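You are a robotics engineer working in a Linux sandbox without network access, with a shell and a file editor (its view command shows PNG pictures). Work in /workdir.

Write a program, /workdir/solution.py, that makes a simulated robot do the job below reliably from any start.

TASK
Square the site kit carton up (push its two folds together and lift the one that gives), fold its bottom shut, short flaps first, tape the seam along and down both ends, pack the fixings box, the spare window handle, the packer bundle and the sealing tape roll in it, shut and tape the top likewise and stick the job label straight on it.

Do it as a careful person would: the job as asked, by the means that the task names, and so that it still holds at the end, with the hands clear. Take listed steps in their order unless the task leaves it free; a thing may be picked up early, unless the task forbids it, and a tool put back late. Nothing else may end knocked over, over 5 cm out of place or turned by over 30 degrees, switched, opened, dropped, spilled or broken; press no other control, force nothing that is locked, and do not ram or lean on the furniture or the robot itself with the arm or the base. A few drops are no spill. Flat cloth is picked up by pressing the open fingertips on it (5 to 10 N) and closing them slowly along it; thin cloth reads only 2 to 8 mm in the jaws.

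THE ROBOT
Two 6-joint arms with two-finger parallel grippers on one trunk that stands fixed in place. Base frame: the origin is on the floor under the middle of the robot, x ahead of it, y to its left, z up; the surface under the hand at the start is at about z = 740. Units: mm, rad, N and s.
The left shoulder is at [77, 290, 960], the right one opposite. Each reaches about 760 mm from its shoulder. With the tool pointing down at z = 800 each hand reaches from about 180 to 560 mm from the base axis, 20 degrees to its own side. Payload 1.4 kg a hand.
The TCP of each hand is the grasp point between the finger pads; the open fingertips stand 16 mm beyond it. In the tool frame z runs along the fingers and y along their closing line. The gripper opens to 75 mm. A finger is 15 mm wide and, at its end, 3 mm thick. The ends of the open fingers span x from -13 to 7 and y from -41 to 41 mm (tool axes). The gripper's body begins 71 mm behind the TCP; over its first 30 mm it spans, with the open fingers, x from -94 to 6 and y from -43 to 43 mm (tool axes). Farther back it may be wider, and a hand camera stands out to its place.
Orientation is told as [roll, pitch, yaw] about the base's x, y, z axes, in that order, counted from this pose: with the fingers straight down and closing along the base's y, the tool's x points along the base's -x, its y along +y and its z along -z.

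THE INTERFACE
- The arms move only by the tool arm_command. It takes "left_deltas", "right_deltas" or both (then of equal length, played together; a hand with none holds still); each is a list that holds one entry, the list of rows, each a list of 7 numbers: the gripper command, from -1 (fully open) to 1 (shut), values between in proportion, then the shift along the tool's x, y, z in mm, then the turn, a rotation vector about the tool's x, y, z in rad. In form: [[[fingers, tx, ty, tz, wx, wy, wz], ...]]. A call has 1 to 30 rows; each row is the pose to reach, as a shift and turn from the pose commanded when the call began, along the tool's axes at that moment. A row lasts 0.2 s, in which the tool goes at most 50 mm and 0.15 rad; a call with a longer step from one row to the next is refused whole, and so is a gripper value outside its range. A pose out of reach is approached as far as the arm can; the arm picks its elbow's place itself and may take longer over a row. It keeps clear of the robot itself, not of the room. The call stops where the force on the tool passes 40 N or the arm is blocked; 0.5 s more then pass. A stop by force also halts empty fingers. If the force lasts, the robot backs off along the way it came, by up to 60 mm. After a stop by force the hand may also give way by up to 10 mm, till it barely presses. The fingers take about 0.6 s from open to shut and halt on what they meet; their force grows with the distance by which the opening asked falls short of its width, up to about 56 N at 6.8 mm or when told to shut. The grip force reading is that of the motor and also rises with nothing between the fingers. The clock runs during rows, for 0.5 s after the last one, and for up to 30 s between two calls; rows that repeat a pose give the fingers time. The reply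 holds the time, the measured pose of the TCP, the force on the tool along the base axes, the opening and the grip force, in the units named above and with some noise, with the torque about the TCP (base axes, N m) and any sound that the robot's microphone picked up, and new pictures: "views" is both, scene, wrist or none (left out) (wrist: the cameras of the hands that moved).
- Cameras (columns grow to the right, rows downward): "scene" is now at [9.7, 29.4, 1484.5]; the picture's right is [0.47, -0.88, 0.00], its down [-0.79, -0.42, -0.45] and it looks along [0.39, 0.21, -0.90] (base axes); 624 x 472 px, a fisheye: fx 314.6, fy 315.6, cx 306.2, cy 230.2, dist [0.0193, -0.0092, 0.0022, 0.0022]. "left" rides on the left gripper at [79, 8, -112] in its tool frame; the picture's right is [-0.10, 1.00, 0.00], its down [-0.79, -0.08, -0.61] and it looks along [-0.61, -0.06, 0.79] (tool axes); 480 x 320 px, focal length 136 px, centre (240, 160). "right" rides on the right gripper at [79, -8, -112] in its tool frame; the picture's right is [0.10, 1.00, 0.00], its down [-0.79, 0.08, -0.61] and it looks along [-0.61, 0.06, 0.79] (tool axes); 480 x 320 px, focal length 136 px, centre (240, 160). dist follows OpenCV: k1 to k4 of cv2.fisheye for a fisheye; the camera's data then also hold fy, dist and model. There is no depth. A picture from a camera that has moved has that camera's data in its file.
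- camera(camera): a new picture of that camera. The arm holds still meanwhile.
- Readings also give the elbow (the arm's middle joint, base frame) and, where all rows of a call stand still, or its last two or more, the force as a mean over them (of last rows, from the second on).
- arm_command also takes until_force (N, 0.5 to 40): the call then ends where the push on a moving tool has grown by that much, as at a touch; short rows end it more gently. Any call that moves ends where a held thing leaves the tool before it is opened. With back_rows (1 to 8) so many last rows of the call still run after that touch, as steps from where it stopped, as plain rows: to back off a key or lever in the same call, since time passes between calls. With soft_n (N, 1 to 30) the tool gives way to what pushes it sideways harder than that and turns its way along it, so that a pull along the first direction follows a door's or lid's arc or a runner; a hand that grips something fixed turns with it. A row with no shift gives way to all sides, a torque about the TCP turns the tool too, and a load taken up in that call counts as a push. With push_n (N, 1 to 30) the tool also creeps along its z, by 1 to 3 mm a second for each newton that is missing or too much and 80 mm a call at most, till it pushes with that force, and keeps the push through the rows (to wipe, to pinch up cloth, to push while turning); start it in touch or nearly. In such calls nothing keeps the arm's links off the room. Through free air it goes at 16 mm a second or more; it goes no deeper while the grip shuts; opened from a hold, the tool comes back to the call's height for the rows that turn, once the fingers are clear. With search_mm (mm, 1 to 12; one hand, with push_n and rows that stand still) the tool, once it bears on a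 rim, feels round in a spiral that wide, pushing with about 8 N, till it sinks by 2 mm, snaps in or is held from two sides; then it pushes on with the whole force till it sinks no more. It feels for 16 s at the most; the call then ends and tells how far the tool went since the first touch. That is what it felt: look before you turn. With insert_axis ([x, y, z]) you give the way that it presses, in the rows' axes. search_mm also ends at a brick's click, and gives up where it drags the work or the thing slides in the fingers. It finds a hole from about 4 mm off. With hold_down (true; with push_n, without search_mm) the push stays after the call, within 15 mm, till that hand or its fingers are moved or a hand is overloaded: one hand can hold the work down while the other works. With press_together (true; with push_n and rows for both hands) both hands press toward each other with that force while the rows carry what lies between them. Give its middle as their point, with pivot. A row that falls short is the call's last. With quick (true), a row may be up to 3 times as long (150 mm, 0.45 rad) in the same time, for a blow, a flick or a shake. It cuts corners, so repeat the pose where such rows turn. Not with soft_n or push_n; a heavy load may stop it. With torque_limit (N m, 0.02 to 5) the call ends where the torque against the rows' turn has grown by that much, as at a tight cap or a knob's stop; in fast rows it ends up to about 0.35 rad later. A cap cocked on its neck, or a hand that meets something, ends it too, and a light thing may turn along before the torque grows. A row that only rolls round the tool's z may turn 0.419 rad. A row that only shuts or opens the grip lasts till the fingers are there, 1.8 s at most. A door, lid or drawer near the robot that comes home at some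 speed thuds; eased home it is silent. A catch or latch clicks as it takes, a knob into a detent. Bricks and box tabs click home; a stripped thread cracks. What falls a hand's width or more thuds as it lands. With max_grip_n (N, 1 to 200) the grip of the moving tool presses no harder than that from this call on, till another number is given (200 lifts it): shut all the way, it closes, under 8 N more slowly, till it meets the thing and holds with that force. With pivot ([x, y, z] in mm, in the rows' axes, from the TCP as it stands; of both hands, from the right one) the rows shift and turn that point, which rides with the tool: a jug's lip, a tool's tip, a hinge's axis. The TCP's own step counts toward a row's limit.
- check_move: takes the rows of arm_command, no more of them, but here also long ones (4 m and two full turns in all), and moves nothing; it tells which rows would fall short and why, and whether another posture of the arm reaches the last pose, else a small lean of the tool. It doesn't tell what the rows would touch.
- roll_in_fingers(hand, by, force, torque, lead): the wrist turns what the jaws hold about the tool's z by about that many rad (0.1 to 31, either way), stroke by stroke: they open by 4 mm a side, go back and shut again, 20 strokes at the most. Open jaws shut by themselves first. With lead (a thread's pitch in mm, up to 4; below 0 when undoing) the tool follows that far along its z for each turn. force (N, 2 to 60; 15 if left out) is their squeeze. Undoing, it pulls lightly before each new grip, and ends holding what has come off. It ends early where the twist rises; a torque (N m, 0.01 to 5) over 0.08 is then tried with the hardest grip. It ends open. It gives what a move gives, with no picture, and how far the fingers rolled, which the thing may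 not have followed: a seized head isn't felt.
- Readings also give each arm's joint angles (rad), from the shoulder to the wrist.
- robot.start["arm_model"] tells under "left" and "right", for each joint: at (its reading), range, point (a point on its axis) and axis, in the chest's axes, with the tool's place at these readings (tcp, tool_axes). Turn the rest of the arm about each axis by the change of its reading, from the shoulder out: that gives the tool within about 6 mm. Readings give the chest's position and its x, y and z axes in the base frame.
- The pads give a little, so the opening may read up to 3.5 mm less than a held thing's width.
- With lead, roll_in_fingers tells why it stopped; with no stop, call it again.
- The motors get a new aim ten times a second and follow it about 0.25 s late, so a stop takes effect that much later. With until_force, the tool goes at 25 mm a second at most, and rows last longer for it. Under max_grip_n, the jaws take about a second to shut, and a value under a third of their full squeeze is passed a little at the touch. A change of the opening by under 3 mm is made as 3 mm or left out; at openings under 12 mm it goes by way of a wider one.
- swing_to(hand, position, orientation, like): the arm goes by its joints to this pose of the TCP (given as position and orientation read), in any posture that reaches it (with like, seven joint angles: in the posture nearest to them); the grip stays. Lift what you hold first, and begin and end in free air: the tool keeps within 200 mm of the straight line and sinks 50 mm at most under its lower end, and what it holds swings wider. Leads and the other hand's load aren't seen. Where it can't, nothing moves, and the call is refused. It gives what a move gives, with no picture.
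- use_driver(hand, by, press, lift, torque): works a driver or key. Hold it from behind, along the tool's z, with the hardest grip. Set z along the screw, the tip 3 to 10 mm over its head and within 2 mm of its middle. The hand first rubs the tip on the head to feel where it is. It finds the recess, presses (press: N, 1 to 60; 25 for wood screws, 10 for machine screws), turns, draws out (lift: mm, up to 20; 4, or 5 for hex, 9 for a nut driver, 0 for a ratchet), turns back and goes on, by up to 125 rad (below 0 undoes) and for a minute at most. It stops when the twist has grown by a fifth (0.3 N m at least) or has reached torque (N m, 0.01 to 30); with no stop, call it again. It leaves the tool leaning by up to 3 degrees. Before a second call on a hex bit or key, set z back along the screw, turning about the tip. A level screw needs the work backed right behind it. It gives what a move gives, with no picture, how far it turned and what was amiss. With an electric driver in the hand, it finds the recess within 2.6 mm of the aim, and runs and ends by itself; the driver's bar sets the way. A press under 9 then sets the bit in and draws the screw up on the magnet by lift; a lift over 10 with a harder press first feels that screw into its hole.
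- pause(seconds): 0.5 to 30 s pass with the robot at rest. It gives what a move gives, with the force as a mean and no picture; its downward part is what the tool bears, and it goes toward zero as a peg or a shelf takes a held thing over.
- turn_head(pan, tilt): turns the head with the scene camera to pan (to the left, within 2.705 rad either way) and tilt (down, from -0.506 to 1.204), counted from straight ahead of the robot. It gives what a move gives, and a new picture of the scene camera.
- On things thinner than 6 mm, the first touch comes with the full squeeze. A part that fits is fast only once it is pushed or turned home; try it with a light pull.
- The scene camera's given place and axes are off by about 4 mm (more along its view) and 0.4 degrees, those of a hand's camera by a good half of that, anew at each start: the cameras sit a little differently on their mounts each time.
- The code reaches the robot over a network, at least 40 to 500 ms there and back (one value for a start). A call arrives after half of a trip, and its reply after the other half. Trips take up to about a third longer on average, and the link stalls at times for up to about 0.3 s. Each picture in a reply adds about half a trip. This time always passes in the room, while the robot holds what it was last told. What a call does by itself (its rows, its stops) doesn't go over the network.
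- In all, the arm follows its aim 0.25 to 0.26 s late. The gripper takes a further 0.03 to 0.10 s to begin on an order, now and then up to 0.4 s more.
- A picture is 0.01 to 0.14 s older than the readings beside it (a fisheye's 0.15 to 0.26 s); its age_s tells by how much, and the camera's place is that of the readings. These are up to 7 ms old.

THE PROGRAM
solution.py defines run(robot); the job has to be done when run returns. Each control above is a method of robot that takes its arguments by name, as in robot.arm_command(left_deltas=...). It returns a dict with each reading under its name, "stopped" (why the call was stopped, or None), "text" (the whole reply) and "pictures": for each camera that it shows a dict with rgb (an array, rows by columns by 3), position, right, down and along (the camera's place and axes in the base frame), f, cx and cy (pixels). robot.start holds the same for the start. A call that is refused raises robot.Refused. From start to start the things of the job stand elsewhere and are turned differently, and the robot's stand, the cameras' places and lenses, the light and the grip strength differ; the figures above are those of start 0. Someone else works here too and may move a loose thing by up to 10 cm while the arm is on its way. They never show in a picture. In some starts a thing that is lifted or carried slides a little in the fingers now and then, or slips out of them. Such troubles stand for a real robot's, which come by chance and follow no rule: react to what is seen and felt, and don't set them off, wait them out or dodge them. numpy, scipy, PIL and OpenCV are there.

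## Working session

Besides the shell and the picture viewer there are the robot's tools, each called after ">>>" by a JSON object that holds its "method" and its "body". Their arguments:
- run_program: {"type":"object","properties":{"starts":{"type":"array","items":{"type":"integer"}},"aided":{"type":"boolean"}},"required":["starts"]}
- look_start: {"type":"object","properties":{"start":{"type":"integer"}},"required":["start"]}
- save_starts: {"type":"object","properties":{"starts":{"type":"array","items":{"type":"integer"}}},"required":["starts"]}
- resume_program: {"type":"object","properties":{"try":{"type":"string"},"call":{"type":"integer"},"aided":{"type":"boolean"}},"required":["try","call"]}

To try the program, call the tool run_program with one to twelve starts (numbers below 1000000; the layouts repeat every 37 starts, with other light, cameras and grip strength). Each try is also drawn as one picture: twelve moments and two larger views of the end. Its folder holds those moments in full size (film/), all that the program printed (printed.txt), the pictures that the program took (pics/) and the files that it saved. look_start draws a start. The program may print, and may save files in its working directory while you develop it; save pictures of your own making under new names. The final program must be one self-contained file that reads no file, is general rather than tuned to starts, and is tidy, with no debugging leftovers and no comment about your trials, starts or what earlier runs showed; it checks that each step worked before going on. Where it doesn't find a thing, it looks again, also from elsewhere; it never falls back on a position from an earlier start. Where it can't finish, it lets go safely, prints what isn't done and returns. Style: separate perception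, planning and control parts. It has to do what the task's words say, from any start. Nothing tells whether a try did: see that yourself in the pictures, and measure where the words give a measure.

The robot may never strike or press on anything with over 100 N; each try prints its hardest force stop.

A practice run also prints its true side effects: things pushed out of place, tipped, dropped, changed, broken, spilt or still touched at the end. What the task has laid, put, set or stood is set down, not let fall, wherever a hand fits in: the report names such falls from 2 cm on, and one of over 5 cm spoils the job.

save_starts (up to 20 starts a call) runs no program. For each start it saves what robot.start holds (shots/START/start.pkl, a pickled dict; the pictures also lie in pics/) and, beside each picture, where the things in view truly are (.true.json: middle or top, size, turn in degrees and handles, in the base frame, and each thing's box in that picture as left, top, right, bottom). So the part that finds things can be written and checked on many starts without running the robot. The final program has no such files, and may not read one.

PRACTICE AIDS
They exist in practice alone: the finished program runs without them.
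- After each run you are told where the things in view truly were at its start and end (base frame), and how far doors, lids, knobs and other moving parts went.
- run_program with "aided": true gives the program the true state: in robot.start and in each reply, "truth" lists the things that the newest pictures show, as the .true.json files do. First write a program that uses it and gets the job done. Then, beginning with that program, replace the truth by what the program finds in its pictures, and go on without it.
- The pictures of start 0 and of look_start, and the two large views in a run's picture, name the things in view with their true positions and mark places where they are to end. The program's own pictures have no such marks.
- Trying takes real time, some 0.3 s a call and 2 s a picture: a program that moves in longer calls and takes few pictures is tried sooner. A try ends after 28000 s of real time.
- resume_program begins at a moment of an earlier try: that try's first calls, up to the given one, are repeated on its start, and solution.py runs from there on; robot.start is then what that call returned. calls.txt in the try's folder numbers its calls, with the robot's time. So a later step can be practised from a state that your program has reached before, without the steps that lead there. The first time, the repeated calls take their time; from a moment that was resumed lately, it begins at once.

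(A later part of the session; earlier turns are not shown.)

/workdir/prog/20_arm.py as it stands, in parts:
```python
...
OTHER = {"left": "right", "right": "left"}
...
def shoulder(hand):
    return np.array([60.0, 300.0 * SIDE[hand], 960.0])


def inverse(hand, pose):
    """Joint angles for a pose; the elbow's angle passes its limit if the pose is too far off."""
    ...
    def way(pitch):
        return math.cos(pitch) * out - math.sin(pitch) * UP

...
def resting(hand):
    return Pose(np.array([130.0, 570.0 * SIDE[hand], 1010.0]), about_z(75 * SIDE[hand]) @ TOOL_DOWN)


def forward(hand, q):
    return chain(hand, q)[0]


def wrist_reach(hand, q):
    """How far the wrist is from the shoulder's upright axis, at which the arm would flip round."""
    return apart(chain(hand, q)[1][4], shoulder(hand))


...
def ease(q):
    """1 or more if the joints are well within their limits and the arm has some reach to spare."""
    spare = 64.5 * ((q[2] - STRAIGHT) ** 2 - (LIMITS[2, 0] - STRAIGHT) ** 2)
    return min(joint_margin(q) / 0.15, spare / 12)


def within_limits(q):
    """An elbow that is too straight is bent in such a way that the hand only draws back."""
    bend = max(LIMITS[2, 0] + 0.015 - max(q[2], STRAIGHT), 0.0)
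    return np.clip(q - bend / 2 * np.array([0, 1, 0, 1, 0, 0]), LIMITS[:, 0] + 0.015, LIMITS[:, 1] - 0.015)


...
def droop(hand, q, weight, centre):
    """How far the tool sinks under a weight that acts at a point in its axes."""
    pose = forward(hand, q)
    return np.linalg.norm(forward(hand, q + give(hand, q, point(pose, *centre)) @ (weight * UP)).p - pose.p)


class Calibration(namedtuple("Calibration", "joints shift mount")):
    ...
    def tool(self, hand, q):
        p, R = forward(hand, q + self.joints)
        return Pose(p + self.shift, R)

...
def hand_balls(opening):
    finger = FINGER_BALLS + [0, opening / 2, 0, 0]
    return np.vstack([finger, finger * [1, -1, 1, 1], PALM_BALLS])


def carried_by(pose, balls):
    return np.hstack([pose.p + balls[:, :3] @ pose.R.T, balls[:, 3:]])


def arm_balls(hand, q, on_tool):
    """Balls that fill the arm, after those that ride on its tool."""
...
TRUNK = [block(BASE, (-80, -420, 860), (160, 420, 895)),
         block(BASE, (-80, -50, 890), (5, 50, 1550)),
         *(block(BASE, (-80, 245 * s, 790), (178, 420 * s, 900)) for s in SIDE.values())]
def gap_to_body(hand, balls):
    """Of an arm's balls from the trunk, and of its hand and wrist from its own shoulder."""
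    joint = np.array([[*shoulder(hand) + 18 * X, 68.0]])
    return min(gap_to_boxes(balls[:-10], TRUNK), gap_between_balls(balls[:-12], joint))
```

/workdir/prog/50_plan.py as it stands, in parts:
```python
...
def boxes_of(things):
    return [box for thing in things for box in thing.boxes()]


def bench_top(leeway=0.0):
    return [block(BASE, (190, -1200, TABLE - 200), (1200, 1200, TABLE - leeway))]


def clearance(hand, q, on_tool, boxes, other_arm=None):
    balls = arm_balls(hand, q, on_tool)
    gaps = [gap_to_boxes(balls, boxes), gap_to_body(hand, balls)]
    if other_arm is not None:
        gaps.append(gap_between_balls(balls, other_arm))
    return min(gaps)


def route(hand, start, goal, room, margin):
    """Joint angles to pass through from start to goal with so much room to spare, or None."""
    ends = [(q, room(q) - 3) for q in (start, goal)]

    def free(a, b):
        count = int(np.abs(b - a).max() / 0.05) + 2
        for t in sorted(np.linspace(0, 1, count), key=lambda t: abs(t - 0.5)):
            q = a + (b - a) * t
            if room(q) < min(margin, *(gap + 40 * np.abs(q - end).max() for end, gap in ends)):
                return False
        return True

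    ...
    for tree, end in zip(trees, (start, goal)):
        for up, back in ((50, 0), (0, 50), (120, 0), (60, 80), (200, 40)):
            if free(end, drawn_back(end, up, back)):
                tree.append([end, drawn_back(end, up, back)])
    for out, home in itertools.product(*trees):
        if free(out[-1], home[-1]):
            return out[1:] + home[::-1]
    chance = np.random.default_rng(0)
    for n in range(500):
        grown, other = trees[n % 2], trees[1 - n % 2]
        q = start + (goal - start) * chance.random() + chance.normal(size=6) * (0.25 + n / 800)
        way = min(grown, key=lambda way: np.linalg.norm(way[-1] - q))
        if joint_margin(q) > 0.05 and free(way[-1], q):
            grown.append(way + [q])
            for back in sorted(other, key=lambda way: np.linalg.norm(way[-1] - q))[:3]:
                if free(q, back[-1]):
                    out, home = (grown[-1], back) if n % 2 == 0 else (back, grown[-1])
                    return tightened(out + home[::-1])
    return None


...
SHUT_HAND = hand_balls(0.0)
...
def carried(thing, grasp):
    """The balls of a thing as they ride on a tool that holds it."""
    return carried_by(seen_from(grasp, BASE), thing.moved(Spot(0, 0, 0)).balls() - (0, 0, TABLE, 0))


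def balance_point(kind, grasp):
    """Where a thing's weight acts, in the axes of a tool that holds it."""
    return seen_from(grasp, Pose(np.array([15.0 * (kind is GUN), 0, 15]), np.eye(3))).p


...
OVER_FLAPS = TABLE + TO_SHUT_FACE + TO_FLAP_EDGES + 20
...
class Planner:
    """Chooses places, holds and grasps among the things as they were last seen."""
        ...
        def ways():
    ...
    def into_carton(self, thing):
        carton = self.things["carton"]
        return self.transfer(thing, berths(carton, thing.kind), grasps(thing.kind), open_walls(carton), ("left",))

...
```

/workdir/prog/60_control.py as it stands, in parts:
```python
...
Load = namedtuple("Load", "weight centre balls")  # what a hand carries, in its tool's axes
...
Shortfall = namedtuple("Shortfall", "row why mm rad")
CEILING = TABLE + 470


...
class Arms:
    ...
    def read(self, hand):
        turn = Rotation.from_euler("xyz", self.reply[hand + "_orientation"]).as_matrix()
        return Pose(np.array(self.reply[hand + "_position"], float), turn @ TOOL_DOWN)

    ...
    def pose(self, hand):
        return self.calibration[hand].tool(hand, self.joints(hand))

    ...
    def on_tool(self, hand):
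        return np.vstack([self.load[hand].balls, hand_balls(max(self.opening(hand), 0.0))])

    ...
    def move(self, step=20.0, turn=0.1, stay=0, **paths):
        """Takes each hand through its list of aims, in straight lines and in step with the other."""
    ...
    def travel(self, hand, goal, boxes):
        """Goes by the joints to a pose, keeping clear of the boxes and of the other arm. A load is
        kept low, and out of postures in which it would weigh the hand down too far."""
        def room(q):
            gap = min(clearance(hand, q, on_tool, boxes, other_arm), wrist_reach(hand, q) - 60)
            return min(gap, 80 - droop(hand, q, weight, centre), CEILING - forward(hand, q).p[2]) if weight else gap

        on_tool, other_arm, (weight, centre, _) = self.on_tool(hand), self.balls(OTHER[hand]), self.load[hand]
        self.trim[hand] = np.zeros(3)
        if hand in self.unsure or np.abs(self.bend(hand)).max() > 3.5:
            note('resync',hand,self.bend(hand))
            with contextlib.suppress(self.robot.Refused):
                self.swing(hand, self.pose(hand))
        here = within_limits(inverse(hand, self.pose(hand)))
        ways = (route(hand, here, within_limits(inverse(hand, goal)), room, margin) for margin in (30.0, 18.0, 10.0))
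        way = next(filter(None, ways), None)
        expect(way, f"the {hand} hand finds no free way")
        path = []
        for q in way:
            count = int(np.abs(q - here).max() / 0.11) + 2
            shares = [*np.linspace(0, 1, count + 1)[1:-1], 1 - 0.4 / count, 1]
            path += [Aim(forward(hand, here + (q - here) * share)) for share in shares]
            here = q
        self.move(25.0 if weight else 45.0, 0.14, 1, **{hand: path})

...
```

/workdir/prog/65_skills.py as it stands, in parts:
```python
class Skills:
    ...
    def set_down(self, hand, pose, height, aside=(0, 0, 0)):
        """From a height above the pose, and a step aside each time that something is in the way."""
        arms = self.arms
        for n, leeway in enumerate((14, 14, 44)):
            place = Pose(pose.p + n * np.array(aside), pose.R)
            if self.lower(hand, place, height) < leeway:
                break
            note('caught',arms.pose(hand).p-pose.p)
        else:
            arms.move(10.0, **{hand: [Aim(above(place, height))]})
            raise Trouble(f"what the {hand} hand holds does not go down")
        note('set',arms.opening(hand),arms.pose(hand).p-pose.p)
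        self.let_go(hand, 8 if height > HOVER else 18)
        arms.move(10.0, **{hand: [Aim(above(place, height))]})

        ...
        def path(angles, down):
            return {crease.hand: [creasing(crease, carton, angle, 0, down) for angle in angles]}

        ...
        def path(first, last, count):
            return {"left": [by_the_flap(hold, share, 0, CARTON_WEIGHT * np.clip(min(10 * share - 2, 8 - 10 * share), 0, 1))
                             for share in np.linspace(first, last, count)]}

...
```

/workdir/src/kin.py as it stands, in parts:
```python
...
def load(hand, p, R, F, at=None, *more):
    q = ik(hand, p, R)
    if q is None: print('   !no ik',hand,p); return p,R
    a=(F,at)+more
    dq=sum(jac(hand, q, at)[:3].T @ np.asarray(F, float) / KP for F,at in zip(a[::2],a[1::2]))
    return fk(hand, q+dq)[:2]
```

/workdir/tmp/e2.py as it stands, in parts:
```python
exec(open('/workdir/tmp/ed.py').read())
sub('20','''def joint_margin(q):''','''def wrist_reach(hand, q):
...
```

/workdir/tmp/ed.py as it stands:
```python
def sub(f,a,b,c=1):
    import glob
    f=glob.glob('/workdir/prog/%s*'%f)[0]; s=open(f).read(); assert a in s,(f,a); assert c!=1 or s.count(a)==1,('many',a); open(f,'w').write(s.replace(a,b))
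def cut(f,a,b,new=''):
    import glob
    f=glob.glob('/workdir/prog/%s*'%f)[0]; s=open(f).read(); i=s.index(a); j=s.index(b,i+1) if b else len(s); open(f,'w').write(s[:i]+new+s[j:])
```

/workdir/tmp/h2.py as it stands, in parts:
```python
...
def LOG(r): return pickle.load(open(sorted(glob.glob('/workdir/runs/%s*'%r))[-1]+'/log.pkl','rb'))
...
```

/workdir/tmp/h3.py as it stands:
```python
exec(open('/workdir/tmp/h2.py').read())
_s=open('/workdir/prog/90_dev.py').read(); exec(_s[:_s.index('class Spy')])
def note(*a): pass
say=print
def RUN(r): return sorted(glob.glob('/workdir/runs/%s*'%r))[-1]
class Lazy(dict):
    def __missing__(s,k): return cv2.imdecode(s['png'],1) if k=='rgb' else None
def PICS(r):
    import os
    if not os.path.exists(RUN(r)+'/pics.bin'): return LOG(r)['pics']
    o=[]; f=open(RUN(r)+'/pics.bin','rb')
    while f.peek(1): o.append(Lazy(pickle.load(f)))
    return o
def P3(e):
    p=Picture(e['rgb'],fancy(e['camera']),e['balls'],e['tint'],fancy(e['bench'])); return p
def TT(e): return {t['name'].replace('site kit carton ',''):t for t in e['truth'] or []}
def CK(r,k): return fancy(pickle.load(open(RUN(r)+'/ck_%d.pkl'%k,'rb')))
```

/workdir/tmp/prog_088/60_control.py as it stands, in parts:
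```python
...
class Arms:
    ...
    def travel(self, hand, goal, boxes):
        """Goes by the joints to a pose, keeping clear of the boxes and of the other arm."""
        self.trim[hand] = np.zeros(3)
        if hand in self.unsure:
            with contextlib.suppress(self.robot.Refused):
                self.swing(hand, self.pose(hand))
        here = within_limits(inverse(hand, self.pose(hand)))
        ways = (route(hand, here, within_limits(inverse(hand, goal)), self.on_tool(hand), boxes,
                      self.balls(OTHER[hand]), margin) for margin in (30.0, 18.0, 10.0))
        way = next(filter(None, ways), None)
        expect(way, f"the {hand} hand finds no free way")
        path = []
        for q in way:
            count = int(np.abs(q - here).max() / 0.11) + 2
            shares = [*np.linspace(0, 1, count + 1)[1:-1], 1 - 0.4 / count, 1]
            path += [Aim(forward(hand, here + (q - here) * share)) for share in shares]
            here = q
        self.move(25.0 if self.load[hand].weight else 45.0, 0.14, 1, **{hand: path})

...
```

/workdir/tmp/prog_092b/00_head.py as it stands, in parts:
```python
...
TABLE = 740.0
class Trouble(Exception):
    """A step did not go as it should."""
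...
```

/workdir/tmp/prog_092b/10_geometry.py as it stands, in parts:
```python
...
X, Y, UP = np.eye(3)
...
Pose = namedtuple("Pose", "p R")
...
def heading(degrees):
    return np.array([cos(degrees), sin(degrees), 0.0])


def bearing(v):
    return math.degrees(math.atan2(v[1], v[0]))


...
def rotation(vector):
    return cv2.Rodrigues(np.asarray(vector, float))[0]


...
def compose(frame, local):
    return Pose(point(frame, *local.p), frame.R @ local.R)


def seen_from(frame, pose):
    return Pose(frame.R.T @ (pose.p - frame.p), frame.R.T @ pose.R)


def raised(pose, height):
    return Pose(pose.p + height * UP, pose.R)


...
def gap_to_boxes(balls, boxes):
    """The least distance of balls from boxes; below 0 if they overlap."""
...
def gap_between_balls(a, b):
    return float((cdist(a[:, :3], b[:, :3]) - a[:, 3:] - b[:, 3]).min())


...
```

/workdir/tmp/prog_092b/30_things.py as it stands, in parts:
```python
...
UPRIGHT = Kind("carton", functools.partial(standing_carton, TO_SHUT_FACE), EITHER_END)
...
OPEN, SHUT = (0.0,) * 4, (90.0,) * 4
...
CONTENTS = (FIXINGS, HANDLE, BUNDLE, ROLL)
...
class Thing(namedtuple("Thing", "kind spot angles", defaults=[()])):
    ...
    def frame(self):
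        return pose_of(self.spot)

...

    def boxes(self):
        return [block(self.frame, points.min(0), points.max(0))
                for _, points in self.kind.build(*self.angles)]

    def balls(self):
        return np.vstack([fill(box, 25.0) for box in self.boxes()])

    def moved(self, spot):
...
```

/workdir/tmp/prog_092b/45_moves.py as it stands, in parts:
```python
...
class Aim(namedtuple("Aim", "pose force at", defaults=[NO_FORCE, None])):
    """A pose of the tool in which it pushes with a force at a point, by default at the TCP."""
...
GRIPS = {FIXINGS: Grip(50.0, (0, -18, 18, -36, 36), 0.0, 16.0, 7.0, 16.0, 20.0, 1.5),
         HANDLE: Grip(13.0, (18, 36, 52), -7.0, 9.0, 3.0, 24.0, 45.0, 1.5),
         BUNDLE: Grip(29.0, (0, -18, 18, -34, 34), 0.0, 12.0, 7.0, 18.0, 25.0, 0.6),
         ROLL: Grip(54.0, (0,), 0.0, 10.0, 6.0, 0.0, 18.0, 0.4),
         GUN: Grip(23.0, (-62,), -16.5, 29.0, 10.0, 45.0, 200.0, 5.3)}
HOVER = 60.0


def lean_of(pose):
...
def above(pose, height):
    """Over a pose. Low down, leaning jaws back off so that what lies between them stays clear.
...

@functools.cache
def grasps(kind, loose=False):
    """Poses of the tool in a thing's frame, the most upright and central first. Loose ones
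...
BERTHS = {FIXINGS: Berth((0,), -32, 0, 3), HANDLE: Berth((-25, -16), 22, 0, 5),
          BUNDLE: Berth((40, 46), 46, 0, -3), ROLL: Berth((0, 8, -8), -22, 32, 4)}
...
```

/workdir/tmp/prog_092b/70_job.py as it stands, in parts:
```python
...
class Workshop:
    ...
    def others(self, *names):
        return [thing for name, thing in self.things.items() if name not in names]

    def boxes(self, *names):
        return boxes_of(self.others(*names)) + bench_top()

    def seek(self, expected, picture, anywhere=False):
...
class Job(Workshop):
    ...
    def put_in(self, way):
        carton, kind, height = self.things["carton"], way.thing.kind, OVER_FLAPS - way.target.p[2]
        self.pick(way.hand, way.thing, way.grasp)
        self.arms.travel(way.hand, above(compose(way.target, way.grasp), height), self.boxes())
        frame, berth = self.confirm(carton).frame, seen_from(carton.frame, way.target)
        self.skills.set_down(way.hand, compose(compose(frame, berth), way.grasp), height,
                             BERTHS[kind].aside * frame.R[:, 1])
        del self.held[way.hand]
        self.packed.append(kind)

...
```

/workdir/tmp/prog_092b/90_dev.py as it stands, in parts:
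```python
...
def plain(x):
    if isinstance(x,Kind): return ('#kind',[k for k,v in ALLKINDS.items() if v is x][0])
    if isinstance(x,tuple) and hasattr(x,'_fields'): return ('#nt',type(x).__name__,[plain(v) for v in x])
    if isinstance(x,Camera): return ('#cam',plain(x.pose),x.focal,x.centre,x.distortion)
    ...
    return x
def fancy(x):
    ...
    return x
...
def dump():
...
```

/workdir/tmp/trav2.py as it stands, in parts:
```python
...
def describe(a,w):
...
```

```bash
cd /workdir; grep -n "clearance(" prog/*.py; cat > tmp/e3.py <<'E'
exec(open('/workdir/tmp/ed.py').read())
cut('50','def clearance(','def route(','''def clearance(hand, q, on_tool, boxes):
    balls = arm_balls(hand, q, on_tool)
    return min(gap_to_boxes(balls, boxes), gap_to_body(hand, balls))


def leeways(hand, q, on_tool, boxes, other_arm, load):
    """All that an arm on its way has to keep above zero. A load is kept low, and out of postures
    in which it would weigh the hand down too far."""
    balls = arm_balls(hand, q, on_tool)
    gaps = [gap_to_boxes(balls, boxes), gap_to_body(hand, balls), gap_between_balls(balls, other_arm),
            wrist_reach(hand, q) - 60]
    if load.weight:
        gaps += [80 - droop(hand, q, load.weight, load.centre), TABLE + 470 - forward(hand, q).p[2]]
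    return np.array(gaps)


''')
sub('50','''            if room(q) < min(margin, *(gap + 40 * np.abs(q - end).max() for end, gap in ends)):
''','''            near_ends = np.minimum(*(gaps + 40 * np.abs(q - end).max() for end, gaps in ends))
            if np.any(room(q) < np.minimum(margin, near_ends)):
''')
cut('60','''        """Goes by the joints to a pose''','''        self.trim[hand] = np.zeros(3)
        if hand in self.unsure''','''        """Goes by the joints to a pose, keeping clear of the boxes and of the other arm."""
        room = functools.partial(leeways, hand, on_tool=self.on_tool(hand), boxes=boxes,
                                 other_arm=self.balls(OTHER[hand]), load=self.load[hand])
''')
sub('60','self.move(25.0 if weight else 45.0,','self.move(25.0 if self.load[hand].weight else 45.0,')
sub('60','CEILING = TABLE + 470\n','')
E
python3 tmp/e3.py
cat > tmp/trav3.py <<'E'
exec(open('/workdir/tmp/trav2.py').read().split("if __name__")[0])
D=collections.defaultdict(list); L=Load(5.3,cen,G)
for o in O:
    boxes=boxes_of(fancy(o['T']).values() if o['who'][1]!='withdraw' else [t._replace(angles=SHUT) if t.kind.name=='carton' else t for t in fancy(o['T']).values()])+bench_top(); other=arm_balls('left',o['left'],hand_balls(max(o['lo'],0)))
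    room=lambda q: leeways('right',q,on,boxes,other,L); t=time.process_time(); a=within_limits(o['a'])
    for m in (30,18,10):
        w=route('right',a,within_limits(o['b']),room,m)
        if w: break
    if not w: print('none',o['r'],o['n'],o['who'],room(a),room(o['b'])); continue
    D[o['who'][1]].append((*describe(a,w),len(w),m,time.process_time()-t,*room(a)))
for k,v in D.items():
    print(k,len(v),'zmax lowmax length xmin n margin cpu'); print(np.percentile(np.array(v),[0,10,50,90,100],axis=0))
E
OMP_NUM_THREADS=1 python3 tmp/trav3.py
```

```text
prog/50_plan.py:13:def clearance(hand, q, on_tool, boxes, other_arm=None):
prog/50_plan.py:96:    return min(least, *(clearance(hand, q, on_tool, boxes) / room for hand, q in postures))
prog/60_control.py:183:            gap = min(clearance(hand, q, on_tool, boxes, other_arm), wrist_reach(hand, q) - 60)
none 092_start526 535 ['put', 'withdraw'] [ 74. -18. 372.  44.  65. 162.] [ 59. 194. 602. 433.  52. 389.]
move_thing 48 zmax lowmax length xmin n margin cpu
[[ 805.  -93.   23.  252.    1.   30.    0. -110.   47.  564.  361.   38.  397.]
 [ 825.  -41.  107.  288.    1.   30.    0.  -93.  101.  571.  396.   50.  400.]
 [ 866.   13.  162.  354.    2.   30.    0.  -14.  187.  582.  417.   57.  403.]
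 [ 874.   54.  223.  397.    2.   30.    0.   -0.  208.  591.  461.   64.  405.]
 [ 973.   56.  427.  495.    4.   30.    0.   38.  210.  595.  494.   65.  432.]]
run_the_gun_over 68 zmax lowmax length xmin n margin cpu
[[1071.  120.  394.  364.    1.   10.    0.   43.  151.  214.  397.   42.  394.]
 [1074.  123.  489.  376.    1.   30.    0.   46.  186.  260.  408.   51.  397.]
 [1143.  194.  558.  428.    1.   30.    0.   48.  195.  325.  417.   53.  400.]
 [1149.  199.  722.  466.    1.   30.    0.   51.  205.  393.  432.   54.  402.]
 [1184.  242.  846.  506.    2.   30.    3.   55.  211.  483.  466.   55.  406.]]
withdraw 63 zmax lowmax length xmin n margin cpu
[[1012.  133.  468.  126.    1.   18.    0.    4.  -29.  190.  -25.   24.   80.]
 [1085.  166.  881.  163.    2.   18.    0.   22.  -19.  284.   13.   34.  140.]
 [1130.  212. 1093.  212.    3.   30.    0.   36.   14.  310.   76.   42.  164.]
 [1173.  251. 1243.  249.    4.   30.    1.   53.   42.  406.  171.   64.  235.]
 [1487.  623. 1288.  477.    6.   30.    1.   72.  210.  542.  401.   66.  238.]]
```

```bash
cd /workdir; cat > tmp/trav5.py <<'E'
exec(open('/workdir/tmp/trav2.py').read().split("if __name__")[0])
L=Load(5.3,cen,G); rng=np.random.default_rng(1)
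np.set_printoptions(precision=2)
for o in O:
    if o['who'][1]!='withdraw': continue
    boxes=boxes_of([t._replace(angles=SHUT) if t.kind.name=='carton' else t for t in fancy(o['T']).values()])+bench_top(); other=arm_balls('left',o['left'],hand_balls(max(o['lo'],0)))
    room=lambda q: leeways('right',q,on,boxes,other,L)
    if room(o['a'])[1]>-12: continue
    res=[]
    for k in range(4):
        a=within_limits(o['a']+rng.normal(size=6)*0.015)
        for m in (30,18,10):
            w=route('right',a,within_limits(o['b']),room,m)
            if w: break
        res.append(m if w else 0)
    balls=arm_balls('right',o['a'],on); g=[gap_to_boxes(balls[:-10],[b]) for b in TRUNK]; i=np.argmin([gap_to_boxes(b[None],TRUNK) for b in balls[:-10]])
    print(o['r'],o['n'],res,o['a'],room(o['a']).round(),np.round(g),i,len(G),len(on),balls[i].round(),np.round(fancy(o['T'])['carton'].spot))
E
OMP_NUM_THREADS=1 python3 tmp/trav5.py
```

```text
087_start452 451 [30, 30, 30, 30] [ 2.36 -1.13  2.7   0.46  2.79 -0.18] [ 62. -22. 371.  33.  65. 171.] [ -5.  43. 343.  69.] 23 27 64 [ 166. -137.  858.   12.] [ 369. -162.  -18.]
087_start471 457 [30, 30, 30, 30] [ 2.23 -1.26  2.73  0.44  2.62 -0.38] [ 58. -20. 374.  17.  63. 172.] [ 19.  51. 345.  73.] 23 27 64 [ 191. -141.  862.   12.] [391. -97. -15.]
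087_start473 422 [30, 30, 30, 30] [ 2.58 -1.19  2.54  0.92  2.88  0.07] [ 64. -27. 400.  -3.  64. 151.] [ -2.  70. 362.  76.] 23 27 64 [ 169. -157.  878.   12.] [ 372. -124.  -13.]
088_start452 437 [30, 30, 30, 30] [ 2.43 -1.02  2.65  0.56  2.83 -0.06] [ 57. -22. 370.  43.  64. 174.] [-10.  34. 345.  71.] 23 27 64 [ 160. -143.  858.   12.] [ 351. -163.  -18.]
088_start484 797 [30, 30, 30, 30] [ 1.56 -0.91  3.07 -0.47  2.03 -0.63] [ 46. -16. 313.  62.  39. 234.] [  8.  53. 277.  47.] 63 27 64 [ 153. -185.  919.   16.] [444. -40. -17.]
088_start490 865 [30, 18, 18, 18] [ 1.41 -0.86  3.05 -0.49  1.97 -0.65] [ 27. -13. 315.  68.  37. 236.] [ 12.  76. 286.  41.] 63 27 64 [ 171. -192.  921.   16.] [454. -78. -23.]
088_start492 503 [30, 30, 30, 30] [ 2.49 -1.26  2.5   1.05  2.91  0.06] [ 51. -15. 419. -25.  64. 141.] [ 39. 101. 393.  57.] 23 27 64 [ 211. -184.  890.   12.] [ 414. -126.  -18.]
092_start488 941 [30, 30, 30, 30] [ 1.36 -0.99  3.08 -0.43  1.89 -0.65] [ 35. -22. 327.  55.  33. 230.] [ 13.  81. 294.  36.] 63 27 64 [ 175. -197.  920.   16.] [458. -79. -21.]
092_start492 452 [30, 30, 30, 30] [ 2.53 -1.22  2.53  1.02  2.94  0.15] [ 72. -29. 410. -13.  64. 149.] [ 20.  91. 378.  64.] 23 27 64 [ 192. -171.  879.   12.] [ 415. -125.  -19.]
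092_start526 535 [0, 0, 30, 30] [ 2.5  -1.01  2.63  0.58  2.92  0.01] [ 74. -18. 372.  44.  65. 162.] [-18.  37. 340.  74.] 22 27 64 [ 154. -121.  867.   12.] [ 362. -160.  -19.]
092_start541 991 [30, 30, 30, 30] [ 1.51 -1.5   3.1   0.08  2.   -0.65] [ 29. -34. 357.  17.  39. 237.] [  6.  85. 324.   5.] 63 27 64 [ 157. -232.  917.   16.] [434. -87. -18.]
092_start549 453 [30, 30, 30, 30] [ 2.52 -1.22  2.56  0.84  2.95 -0.04] [ 53. -21. 404.  -3.  65. 140.] [ 25.  80. 369.  73.] 23 27 64 [ 197. -162.  892.   12.] [ 399. -119.  -19.]
092_start549 910 [30, 30, 30, 30] [ 2.02 -1.54  2.96  0.32  2.55 -0.5 ] [ 50. -18. 382.   3.  61. 211.] [ 15.  86. 351.  23.] 15 27 64 [ 184. -131.  927.   25.] [ 428. -109.  -22.]
092_start552 893 [18, 18, 18, 18] [ 1.26 -1.15  3.06 -0.22  1.7  -0.69] [ 25. -19. 337.  43.  27. 225.] [ 26.  87. 300.  33.] 63 27 64 [ 185. -206.  929.   16.] [448. -64. -16.]
```

```bash
cd /workdir; cat > tmp/e4.py <<'E'
exec(open('/workdir/tmp/ed.py').read())
sub('50','''        way = min(grown, key=lambda way: np.linalg.norm(way[-1] - q))
''','''        way = min(grown, key=lambda way: np.linalg.norm(way[-1] - q))
        q = way[-1] + (q - way[-1]) * chance.choice((0.15, 0.4, 1, 1))
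''')
sub('50','for n in range(500):','for n in range(800):')
sub('50','(0.25 + n / 800)','(0.25 + n / 1200)')
E
python3 tmp/e4.py; OMP_NUM_THREADS=1 python3 tmp/trav5.py | cut -c1-40 | paste - - - ; OMP_NUM_THREADS=1 python3 tmp/trav3.py | tail -7
```

```text
087_start452 451 [30, 30, 30, 30] [ 2.36	087_start471 457 [30, 30, 30, 30] [ 2.23	087_start473 422 [30, 30, 30, 30] [ 2.58
088_start452 437 [30, 30, 30, 30] [ 2.43	088_start484 797 [30, 30, 30, 30] [ 1.56	088_start490 865 [30, 30, 30, 30] [ 1.41
088_start492 503 [30, 30, 30, 30] [ 2.49	092_start488 941 [30, 30, 30, 30] [ 1.36	092_start492 452 [30, 30, 30, 30] [ 2.53
092_start526 535 [30, 30, 30, 30] [ 2.5 	092_start541 991 [30, 30, 30, 30] [ 1.51	092_start549 453 [30, 30, 30, 30] [ 2.52
092_start549 910 [30, 30, 30, 30] [ 2.02	092_start552 893 [30, 30, 30, 30] [ 1.26	
 [1179.  258.  846.  506.    5.   30.    1.   55.  211.  483.  466.   55.  406.]]
withdraw 64 zmax lowmax length xmin n margin cpu
[[1021.  113.  468.  126.    1.   18.    0.    4.  -29.  190.  -25.   24.   80.]
 [1057.  150.  874.  168.    2.   30.    0.   23.  -19.  284.   13.   34.  140.]
 [1119.  212. 1056.  212.    3.   30.    0.   36.   13.  310.   75.   42.  163.]
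 [1174.  254. 1204.  248.    5.   30.    1.   55.   42.  406.  168.   64.  234.]
 [1487.  623. 1292.  477.    5.   30.    2.   74.  210.  542.  401.   66.  238.]]
```

```bash
cd /workdir; grep -n "def packing\|def into_carton" -A22 prog/50_plan.py | head -90; cat tmp/sq2.py | head -20; cat tmp/sw.py
```

```text
247:def packing_merits(carton):
248-    for kind in CONTENTS:
249-        hand, walls = hand_balls(GRIPS[kind].width + 6), open_walls(carton)
250-        yield choose(itertools.product(grasps(kind), berths(carton, kind)), lambda way: [
251-            merit(grip_paths("left", way[1], way[0], OVER_FLAPS - way[1].p[2]), walls, hand, 7)]).merit
252-
253-
254-def crowds(neighbour, thing):
255-    """Whether it will lie where the fingers have to go when the thing is picked up."""
256-    if thing.kind not in GRIPS or thing.kind is ROLL and neighbour.kind in CONTENTS:
257-        return False
258-    grip = GRIPS[thing.kind]
259-    middle, half = np.array([grip.xs[0], grip.y, 0.0]), np.array([30, grip.width / 2 + 24, 1])
260-    return any(gap_on_bench(block(thing.frame, middle - half, middle + half), box) <= 0 for box in neighbour.boxes())
261-
262-
263-def alike(thing):
264-    """The thing, turned in each way that it looks the same."""
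265-    step = {ROUND: 20, EITHER_END: 180}.get(thing.kind.yaws, 360)
266-    return [thing.moved(thing.spot._replace(yaw=thing.spot.yaw + turn)) for turn in range(0, 360, step)]
267-
268-
269-class Planner:
--
394:    def into_carton(self, thing):
395-        carton = self.things["carton"]
396-        return self.transfer(thing, berths(carton, thing.kind), grasps(thing.kind), open_walls(carton), ("left",))
397-
398:    def packing(self, kind):
399-        """The transfer of a thing into the carton, or else to where it can be taken better, or None."""
400-        thing = self.things[kind.name]
401-        best = self.into_carton(thing)
402-        if best.merit < 0.35:
403-            spots = self.facing_left_arm(range(int(self.front) + 30, 500, 30),
404-                                         range(min(int(self.left) - 25, 400), -120, -20))
405-            nearer = self.parking(thing, spots, lambda parked: self.into_carton(parked).merit > best.merit + 0.2, 4)
406-            best = nearer if nearer.option else best
407-        return best.option
408-
409-    def to_hand(self, gun):
410-        return merit(grip_paths("right", gun.frame, TAPING_GRASP, HOVER), self.around(GUN.name), hand_balls(47), 10)
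411-
412-    def gun_nearer(self):
413-        gun = self.things[GUN.name]
414-        way = bearing((400 - gun.spot.x, -450 - gun.spot.y, 0))
415-        spots = [Spot(*(gun.frame.p + far * heading(way + turn))[:2], gun.spot.yaw)
416-                 for far in (130, 80) for turn in (0, 20, -20, 40, -40, 60, 80)]
417-        return first_good((self.drag(gun, spot) for spot in spots), 0.5)
418-
419-    def gun_to_hand(self):
420-        """A transfer that lays the gun so that it can be taken for taping, even if it lands a
--
627:    def packing_spot(self, carton):
628-        def merits(carton):
629-            yield self.standing_room(carton, 40, 62.0)
630-            yield from packing_merits(carton)
631-
632-        return self.spot_for(carton, merits, self.carton_spots((-20,), carton.spot))
633-
634-    def spot_aside(self, carton):
635-        def merits(there):
636-            yield ramp(-there.spot.y, 20, 100)
637-            yield self.standing_room(there)
638-
639-        return self.spot_for(carton, merits, self.carton_spots((-20,), carton.spot))
640-
641-    def tipping_spot(self, carton, tipping):
642-        def merits(there):
643-            yield self.standing_room(there)
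644-            yield fit_hold(tipping(there, there.spot), self.around("carton")).merit
645-
646-        return self.spot_for(carton, merits, self.carton_spots((-12, 0), carton.spot))
647-
648-    def tip_on_end(self, carton):
649-        def onward(on_end):
exec(open('/workdir/tmp/h3.py').read())
def state(r,k=2):
    ck=CK(r,k); j=ck['job']; return Planner(j['bench'],dict(j['things']))
def show(P,c,xs,ys,yaws):
    boxes=P.obstacles('carton'); x0=max(355,int(P.front)+55)
    for yaw in yaws:
      for x in xs:
        o=''
        for y in ys:
            t=c.moved(Spot(x,y,yaw)); tube=Thing(LYING,Spot(*point(t.frame,-42,0,0)[:2],yaw),(90.,))
            m=[merit(squaring_paths(t),boxes,room=15),P.standing_room(t._replace(angles=(125.,)),10),P.passage(tube,FlapHold(tube,ACROSS._replace(x=x0),1,0,0)),fit_flap_hold(tube,ASLANT,boxes).merit]
            m.append(P.drag(c,t.spot).merit)
            o+=' | %d '%y+' '.join('%4.1f'%np.clip(v,-9,9) for v in m)
        print(yaw,x,o)
if __name__=='__main__':
  for r,s in (('378',(378,-227,-69)),('401',(355,-74,-69)),('398',(384,-194,-102))):
    P=state('083_start'+r,1); c=P.things['carton'].moved(Spot(*s)); P.things['carton']=c
    print(r,'front %.0f'%P.front,np.round(P.things['label feeder'].spot),np.round(P.things['tape gun'].spot),'squaring/room/passage/hold/drag')
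    show(P,c,(355,380),(-150,-190,-225,-260),(-70,-85,-100))
exec(open('/workdir/tmp/h3.py').read())
import glob
ims=[]
name=sys.argv[1]
for r in sorted(sum((glob.glob('runs/%s_*'%p) for p in sys.argv[2:]),[])):
    r=r[5:]
    try: C={c['n']:c for c in LOG(r)['calls']}; P=PICS(r)
    except Exception: continue
    for e in P:
        if e['cam']=='scene' and name in e['step'] and e['step'].startswith('pack'):
            prev=C.get(e['n']-1)
            if prev and prev['reply']['left_opening']>9 and prev['reply']['left_gripper_force']>5 and any(s.startswith(('put_in','pack')) for s in prev['stack']):
                cam=fancy(e['camera']); p=np.array(prev['reply']['left_position']); u,v=cam.project(p[None])[0].round().astype(int)[:2] if not isinstance(cam.project(p[None]),tuple) else cam.project(p[None])[0][0].round().astype(int)
                im=e['rgb'][max(v-25,0):v+65,u-45:u+45]
                ims.append(text(cv2.resize(np.ascontiguousarray(im),(153,153),interpolation=cv2.INTER_CUBIC),r[:3]+r[9:]))
    del P
save(ims,8)
```

```bash
cd /workdir; cat > tmp/hov.py <<'E'
exec(open('/workdir/tmp/h3.py').read())
import os,collections
D=collections.defaultdict(list)
for d in sorted(glob.glob('runs/08[478]_*')+glob.glob('runs/09[2-9]_*')):
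    r=d[5:]
    try: C={c['n']:c for c in LOG(r)['calls']}
    except Exception: continue
    if not os.path.exists(d+'/pics.bin'): continue
    for e in PICS(r):
        prev=C.get(e['n']-1)
        if e['cam']=='scene' and e['step'].startswith('pack') and prev and prev['reply']['left_opening']>9 and prev['reply']['left_gripper_force']>5 and any(s.startswith(('put_in','pack:')) for s in prev['stack'][:4]) and prev['reply']['left_position'][2]>900:
            cal=fancy(e['cal'])['left']; p=cal.tool('left',e['q']['left'])
            D[e['step']].append([ease(inverse('left',raised(p,h))) for h in (0,25,45,65,85)]+[p.p[2]])
for k,v in D.items(): print(k,len(v)); print(np.percentile(np.array(v),[0,10,50],axis=0))
E
python3 tmp/hov.py
```

```text
pack the fixings box 47
[[  0.3  -1.5  -1.8  -2.2  -2.6 946.8]
 [  1.5   0.5  -1.4  -1.7  -2.1 948.2]
 [  3.3   2.4   1.5   0.5  -1.4 951.9]]
pack the window handle 44
[[  0.   -1.6  -2.   -2.3  -2.7 948. ]
 [  0.6  -1.4  -1.8  -2.1  -2.5 950.4]
 [  2.6   1.8   1.1   0.1  -1.5 958.3]]
pack the packer bundle 43
[[  4.6   3.5   2.6   1.7   0.7 948.5]
 [  5.    3.9   3.1   2.1   1.2 950.1]
 [  6.    5.4   4.8   4.2   3.5 955.3]]
pack the sealing tape roll 42
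[[  1.4   0.3  -1.5  -1.9  -2.3 949.4]
 [  2.    0.9  -0.1  -1.6  -2.  951.9]
 [  3.    2.3   1.7   1.    0.  954.1]]
```

```bash
cd /workdir; cat > tmp/hov.py <<'E'
exec(open('/workdir/tmp/h3.py').read())
import os,collections
D=collections.defaultdict(list)
if not os.path.exists('tmp/hov.pkl'):
  for d in sorted(glob.glob('runs/08[478]_*')+glob.glob('runs/09[2-9]_*')):
    r=d[5:]
    try: C={c['n']:c for c in LOG(r)['calls']}
    except Exception: continue
    if not os.path.exists(d+'/pics.bin'): continue
    for e in PICS(r):
        prev=C.get(e['n']-1)
        if e['cam']=='scene' and e['step'].startswith('pack') and prev and prev['reply']['left_opening']>9 and prev['reply']['left_gripper_force']>5 and any(s.startswith(('put_in','pack:')) for s in prev['stack'][:4]) and prev['reply']['left_position'][2]>900:
            cal=fancy(e['cal'])['left']; p=cal.tool('left',e['q']['left'])
            D[e['step']].append((r,e['n'],plain(p),e['things']['carton']))
  pickle.dump(dict(D),open('tmp/hov.pkl','wb'))
D=pickle.load(open('tmp/hov.pkl','rb'))
def lofted(hand,pose,height):
    across=heading(bearing(pose.p-shoulder(hand))+90)
    return [ease(inverse(hand,Pose(pose.p+height*UP,rotation(-math.radians(pitch)*across)@pose.R))) for pitch in (0,8,16,24,32)]
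for k,v in D.items():
    print(k,len(v)); print(np.percentile(np.array([lofted('left',fancy(p),55) for _,_,p,_ in v]),[0,10,50],axis=0))
    print(collections.Counter(int(round(seen_from(fancy(c).frame,fancy(p)).p[0]/9)*9) for _,_,p,c in v))
E
python3 tmp/hov.py
```

```text
pack the fixings box 47
[[-2.   0.6  3.2  5.   6.5]
 [-1.6  1.7  4.6  6.5  6.7]
 [ 1.   3.5  5.2  6.9  8.1]]
Counter({36: 44, 18: 3})
pack the window handle 44
[[-2.2  0.3  3.1  5.5  6.8]
 [-1.9  0.8  3.6  5.7  7.2]
 [ 0.6  2.7  4.4  6.   7.5]]
Counter({36: 43, 27: 1})
pack the packer bundle 43
[[2.2 4.9 6.6 5.9 4.9]
 [2.6 5.4 6.8 6.4 5.4]
 [4.5 6.3 7.  6.7 6.6]]
Counter({63: 37, 72: 6})
pack the sealing tape roll 42
[[-1.7  1.5  4.1  5.9  6.5]
 [-1.4  2.1  4.3  6.   6.8]
 [ 1.3  3.1  4.7  6.2  7.7]]
Counter({9: 41, 0: 1})
```

```bash
cd /workdir; grep -v find runs/092_start535/notes.txt | awk -F'[# ]' '$2>=520 && $2<=640' | grep -v "follow\|spread" | cut -c1-200 | head -24; echo;  grep -v find runs/092_start534/notes.txt | awk -F'[# ]' '$2>=480 && $2<=530' | grep -v "follow\|spread" | cut -c1-200 | head; echo; grep -v find runs/092_start488/notes.txt | awk -F'[# ]' '$2>=180 && $2<=215' | cut -c1-200 | head -24
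```

```text
#522 look [('leaf', [931.0, -193.0, 0.0]), ('cart', [444.0, 55.0, -19.0]), ('labe', [714.0, 133.0, 0.0]), ('fixi', [433.0, 399.0, 7.0]), ('wind', [566.0, 399.0, 5.0]), ('seal', [449.0, 260.0, -3.0]), 
#523 look [('leaf', [931.0, -193.0, 0.0]), ('cart', [444.0, 55.0, -19.0]), ('labe', [714.0, 133.0, 0.0]), ('fixi', [433.0, 399.0, 7.0]), ('wind', [565.0, 399.0, 5.0]), ('seal', [449.0, 260.0, -3.0]), 
#526 confirm fixings box left [ 0.9 -2.6  0.1] 1.00 68
#533 grip fixings box 49.30 [-1.4 -0.6 -3.1]
#538 confirm carton [-10.9 -31.5  -3.1] [ 1.4 -0.7  3.5  0.8] 1.00 88
#538 TROUBLE the carton has been moved
#549 set 49.10 [-21.1  -6.5  -2. ]
#553 look [('leaf', [931.0, -193.0, 0.0]), ('cart', [487.0, 214.0, 6.0]), ('labe', [713.0, 133.0, -0.0]), ('wind', [565.0, 398.0, 5.0]), ('seal', [449.0, 260.0, -3.0]), ('pack', [418.0, 328.0, 3.0]), 
#553 shift 0.61 [438  60 -20] (0.0, {'left': 65, 'right': 65})
#558 confirm carton [ 0.3  0.7 -0.1] [ 2.1 -1.   1.7 -0. ] 0.83 126
#566 look [('leaf', [931.0, -193.0, 0.0]), ('cart', [442.0, 63.0, -19.0]), ('labe', [714.0, 133.0, 0.0]), ('wind', [565.0, 399.0, 5.0]), ('seal', [449.0, 260.0, -3.0]), ('pack', [418.0, 328.0, 3.0]), 
#567 look [('leaf', [931.0, -193.0, 0.0]), ('cart', [442.0, 63.0, -19.0]), ('labe', [713.0, 132.0, 0.0]), ('wind', [566.0, 399.0, 5.0]), ('seal', [449.0, 260.0, -3.0]), ('pack', [418.0, 328.0, 3.0]), 
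#570 confirm fixings box left [ 0.7 -2.5 -0.3] 1.00 71
#578 grip fixings box 49.50 [-1.8 -0.7 -3.6]
#583 confirm carton [ 0.7  0.1 -0.2] [ 1.2 -1.1  2.   0. ] 1.00 81
#589 set 49.10 [-4.4  2.5 -2.6]
#591 == 8 pack the fixings box cpu 22.79 clock 1377.30
#594 look [('leaf', [931.0, -193.0, 0.0]), ('cart', [443.0, 63.0, -19.0]), ('labe', [713.0, 132.0, 0.0]), ('wind', [566.0, 399.0, 5.0]), ('seal', [449.0, 260.0, -3.0]), ('pack', [418.0, 328.0, 3.0]), 
#597 confirm window handle left [-0.4 -2.9 -1.1] 0.72 105
#605 grip window handle 15.60 [-0.5 -2.2 -2.4]
#614 set 15.60 [-7.5 -1.4 -1.2]
#618 look [('leaf', [931.0, -193.0, 0.0]), ('cart', [442.0, 63.0, -19.0]), ('labe', [714.0, 133.0, 0.0]), ('seal', [449.0, 260.0, -3.0]), ('pack', [418.0, 328.0, 3.0]), ('tape', [422.0, -590.0, 39.0])
#621 confirm window handle left [ 0.9 -1.5 -0.9] 0.76 87
#628 grip window handle 15.50 [-0.5 -0.6 -1.7]

#480 confirm fixings box left [-0.7 -3.5 -0.5] 0.98 66
#487 grip fixings box 49.30 [-0.2 -0.7 -2.2]
#492 confirm carton [-13.  -26.4   7.4] [ 0.9 -0.2  5.4 -1.7] 0.95 97
#492 TROUBLE the carton has been moved
#503 set 49.30 [-7.2 -1.8 -1.8]
#507 look [('leaf', [835.0, -181.0, 6.0]), ('cart', [410.0, 59.0, -16.0]), ('labe', [626.0, 101.0, -16.0]), ('wind', [355.0, 308.0, -2.0]), ('pack', [465.0, 388.0, 6.0]), ('seal', [479.0, 318.0, 1.0])
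#508 look [('leaf', [835.0, -181.0, 6.0]), ('cart', [409.0, 59.0, -16.0]), ('labe', [626.0, 101.0, -16.0]), ('wind', [355.0, 308.0, -2.0]), ('pack', [465.0, 388.0, 6.0]), ('seal', [479.0, 318.0, 1.0])
#511 confirm fixings box left [-0.9 -3.  -0.6] 0.96 68
#519 grip fixings box 49.30 [-1.2 -0.9 -1.8]
#524 confirm carton [-0.1  0.1  0.1] [-1.4 -0.9 -1.3  1.5] 0.91 129

#180 follow {'left': [1.0, 0.0, 8.0], 'right': [2.0, -0.0, 6.0]}
#181 follow {'left': [-1.0, -1.0, 8.0], 'right': [5.0, 1.0, 6.0]}
#182 follow {'left': [-3.0, 5.0, -14.0], 'right': [-5.0, 2.0, -8.0]}
#187 look [('leaf', [851.0, -260.0, 0.0]), ('cart', [423.0, -224.0, -79.0]), ('tape', [573.0, -620.0, -9.0]), ('labe', [655.0, 36.0, 3.0]), ('fixi', [379.0, 386.0, 8.0]), ('pack', [487.0, 339.0, 1.0])
#191 confirm carton [-0.4  0.5  0.3] [2.1] 0.94 113
#192 follow {'left': [-8.0, 9.0, 3.0], 'right': [-4.0, -4.0, 5.0]}
#193 follow {'left': [-4.0, 4.0, 2.0], 'right': [1.0, -9.0, 0.0]}
#193 folds {'left': array([-105.3,   -3.4,    7.1]), 'right': array([259.6,  -0.6,   7. ])}
#194 follow {'left': [0.0, -4.0, 3.0], 'right': [3.0, 5.0, 7.0]}
#195 follow {'left': [-1.0, 3.0, -2.0], 'right': [19.0, -37.0, 11.0]}
#195 span 360.42
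#196 follow {'left': [-7.0, 11.0, -4.0], 'right': [25.0, -37.0, 15.0]}
#196 span 361.78
#197 follow {'left': [-9.0, 11.0, -5.0], 'right': [26.0, -34.0, 16.0]}
#197 span 361.49
#198 TROUBLE stopped in row 5 (right hand): the force on the tool passed its limit at 40 N (the readings are from after the stop); the commanded pose is now the measured one
#205 look [('leaf', [851.0, -260.0, 0.0]), ('cart', [424.0, -176.0, -79.0]), ('tape', [573.0, -620.0, -9.0]), ('labe', [655.0, 36.0, 3.0]), ('fixi', [379.0, 386.0, 8.0]), ('pack', [487.0, 339.0, 1.0])
#209 confirm carton [ 1.8 -1.2  0. ] [17.6] 0.97 137
#211 follow {'left': [3.0, -15.0, 16.0], 'right': [-16.0, 14.0, -23.0]}
#213 follow {'left': [2.0, -2.0, -4.0], 'right': [-12.0, 1.0, -10.0]}
#215 follow {'right': [-2.0, 3.0, -9.0]}
```

```bash
cd /workdir; cat > tmp/e5.py <<'E'
exec(open('/workdir/tmp/ed.py').read())
sub('45','''HOVER = 60.0
''','''HOVER = 60.0
HEADROOM = 55.0  # over the open carton, for a carried thing that has swung down in the jaws
''')
sub('45','''@functools.cache
def grasps(''','''def lofted(hand, pose):
    """Higher by the headroom, and pitched farther out."""
    across = heading(bearing(pose.p - shoulder(hand)) + 90)
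    return Pose(pose.p + HEADROOM * UP, rotation(-0.25 * across) @ pose.R)


@functools.cache
def grasps(''')
sub('70','''    def boxes(self, *names):
        return boxes_of(self.others(*names)) + bench_top()
''','''    def boxes(self):
        """What the arms keep clear of on their ways."""
        boxes, carton = boxes_of(self.others()) + bench_top(), self.things["carton"]
        if carton.kind is UPRIGHT and any(held.thing.kind in CONTENTS for held in self.held.values()):
            boxes += [box._replace(centre=box.centre + HEADROOM * UP) for box in carton.boxes()]
        return boxes
''')
sub('70','''        self.arms.travel(way.hand, above(compose(way.target, way.grasp), height), self.boxes())
''','''        self.arms.travel(way.hand, lofted(way.hand, above(compose(way.target, way.grasp), height)), self.boxes())
''')
sub('70','''        self.skills.set_down(way.hand, compose(compose(frame, berth), way.grasp), height,
                             BERTHS[kind].aside * frame.R[:, 1])
''','''        self.skills.set_down(way.hand, compose(compose(frame, berth), way.grasp), height,
                             BERTHS[kind].aside * frame.R[:, 1])
''')
sub('65','''            arms.move(10.0, **{hand: [Aim(above(place, height))]})
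            raise Trouble(''','''            arms.move(10.0, **{hand: [Aim(above(place, height)), Aim(lofted(hand, above(place, height)))]})
            raise Trouble(''')
E
python3 tmp/e5.py; grep -n "self.boxes(\"\|self.boxes([a-zA-Z]" prog/70_job.py; grep -n "def survey" -A12 prog/70_job.py | head -3
cat > tmp/pth.py <<'E'
exec(open('/workdir/tmp/h3.py').read())
np.set_printoptions(precision=0,suppress=True,linewidth=220)
import collections
S=collections.defaultdict(list)
for r in ('092_start534','092_start535','092_start492','092_start536','092_start526','092_start541','092_start551','092_start552','092_start503','092_start488'):
  for k,kind in zip((8,9,10,11),CONTENTS):
    T=dict(CK(r,k-1)['job']['things']); T['carton']=CK(r,k)['job']['things']['carton']; bench=CK(r,7)['job']['bench']
    if kind.name not in T: continue
    P=Planner(bench,dict(T)); way=P.into_carton(T.pop(kind.name)).option
    if way is None: print(r,kind.name,'none'); continue
    G=carried(way.thing,way.grasp); on=np.vstack([G,hand_balls(GRIPS[kind].width)]); L=Load(GRIPS[kind].weight,balance_point(kind,way.grasp),G)
    up=[b._replace(centre=b.centre+HEADROOM*UP) for b in T['carton'].boxes()]
    boxes=boxes_of(T.values())+bench_top()+up; other=arm_balls('right',inverse('right',resting('right')),SHUT_HAND)
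    q=inverse('left',above(compose(way.thing.frame,way.grasp),HOVER)); goal=lofted('left',above(compose(way.target,way.grasp),OVER_FLAPS-way.target.p[2]))
    room=lambda q: leeways('left',q,on,boxes,other,L); t=time.process_time()
    for m in (30,18,10):
        w=route('left',q,within_limits(inverse('left',goal)),room,m)
        if w: break
    if not w: print(r,kind.name,'no way'); continue
    Q=[a+(b-a)*t for a,b in zip([q]+w,w) for t in np.linspace(0,1,20)]
    S[kind.name].append((m,len(w),time.process_time()-t,ease(inverse('left',goal)),room(q)[0],room(w[-1])[0],min(gap_to_boxes(carried_by(forward('left',x),G),up) for x in Q),max(forward('left',x).p[2] for x in Q)))
print('margin n cpu ease gap0 gap1 mingap zmax')
for k,v in S.items(): print(k); print(np.percentile(v,[0,50,100],axis=0))
E
OMP_NUM_THREADS=1 python3 tmp/pth.py
```

```text
62:    def survey(self):
63-        for hand in SIDE:
64-            self.arms.swing(hand, resting(hand))
092_start535 window handle noneTraceback (most recent call last):
  File "/workdir/tmp/pth.py", line 7, in <module>
    T=dict(CK(r,k-1)['job']['things']); T['carton']=CK(r,k)['job']['things']['carton']; bench=CK(r,7)['job']['bench']
                                                    ~~^^^^^
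  File "<string>", line 17, in CK
FileNotFoundError: [Errno 2] No such file or directory: '/workdir/runs/092_start535/ck_10.pkl'
```

```bash
cd /workdir; sed -i "s/'092_start535',//" tmp/pth.py; OMP_NUM_THREADS=1 python3 tmp/pth.py; grep -n "gun_home\|def gun_to_hand" -A32 prog/50_plan.py | sed -n 1,75p
```

```text
margin n cpu ease gap0 gap1 mingap zmax
fixings box
[[  30.    2.    0.    3.   46.   27.   27. 1091.]
 [  30.    3.    0.    5.   48.   27.   27. 1134.]
 [  30.    3.    0.    5.   60.   30.   30. 1139.]]
window handle
[[  30.    2.    0.    4.   13.   27.   27. 1060.]
 [  30.    3.    0.    4.   50.   28.   28. 1127.]
 [  30.    5.    0.    4.   52.   29.   29. 1146.]]
packer bundle
[[  30.    2.    0.    7.   47.   20.   20. 1133.]
 [  30.    2.    0.    7.   54.   21.   21. 1133.]
 [  30.    3.    0.    8.   60.   22.   22. 1133.]]
sealing tape roll
[[  30.    2.    0.    4.   60.   34.   30. 1096.]
 [  30.    3.    0.    4.   60.   35.   33. 1140.]
 [  30.    3.    0.    5.   60.   37.   37. 1146.]]
419:    def gun_to_hand(self):
420-        """A transfer that lays the gun so that it can be taken for taping, even if it lands a
421-        little off, or else a drag that brings it nearer."""
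422-        def suits(gun):
423-            return all(self.to_hand(gun.moved(Spot(*np.add(gun.spot, off)))) >= 1
424-                       for off in ((0, 0, 0), (16, -20, 0), (8, -8, 6), (8, -8, -6)))
425-
426-        spots = [Spot(x, y, bearing((x, y, 0) - shoulder("right")) + turn)
427-                 for x in range(int(self.front) + 50, 520, 25) for y in range(-700, -359, 25)
428-                 for turn in (75, 90, 105)]
429-        spots.sort(key=lambda spot: apart(spot, self.things[GUN.name].spot) + spot.y)
430-        best = self.parking(self.things[GUN.name], spots, suits, 25)
431-        return best if best.option else self.gun_nearer()
432-
433:    def gun_home(self, home):
434-        """A transfer to the gun's own place, or as little short of it as the arm's reach demands."""
435-        gun, out = self.things[GUN.name], bearing(pose_of(home).p - shoulder("right"))
436-        turn = np.clip(wrap(out - home.yaw), -1, 1)
437-        spots = [Spot(*(pose_of(home).p - short * heading(out))[:2], home.yaw + 0.6 * short * turn)
438-                 for short in (0, 10, 20)]
439-        return self.transfer(gun, [pose_of(spot) for spot in spots], grasps(GUN, True), hands=("right",))
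440-
441-    def spot_for(self, thing, merits, spots):
442-        """Where the thing is now if that will do, else the first of the spots that suits well,
443-        even if the thing lands a little off it."""
444-        def arriving(spot):
445-            there = thing.moved(spot)
446-            yield from merits(there)
447-            if thing.kind is UPRIGHT:
448-                yield 1.3 * fit_hold(carrying(there, spot), self.around("carton")).merit
449-
450-        def robust(spot):
451-            yield from arriving(spot)
452-            for off in ((7, 7, 3), (7, -7, -3), (-7, 0, 0)):
453-                yield from (value / 0.6 for value in arriving(Spot(*np.add(spot, off))))
454-
455-        def shunned(spot):
456-            return any(near(spot, other, 25, 8) for other in self.shunned)
457-
458-        here = choose([thing], merits).merit
459-        here = min(here, 0.3) if shunned(thing.spot) else here
460-        if here >= 0.6:
461-            return thing.spot
462-        spots = list(itertools.filterfalse(shunned, spots))
463-        best = choose(spots, robust)
464-        if best.merit < 0.3:
465-            best = choose(spots, arriving)
```

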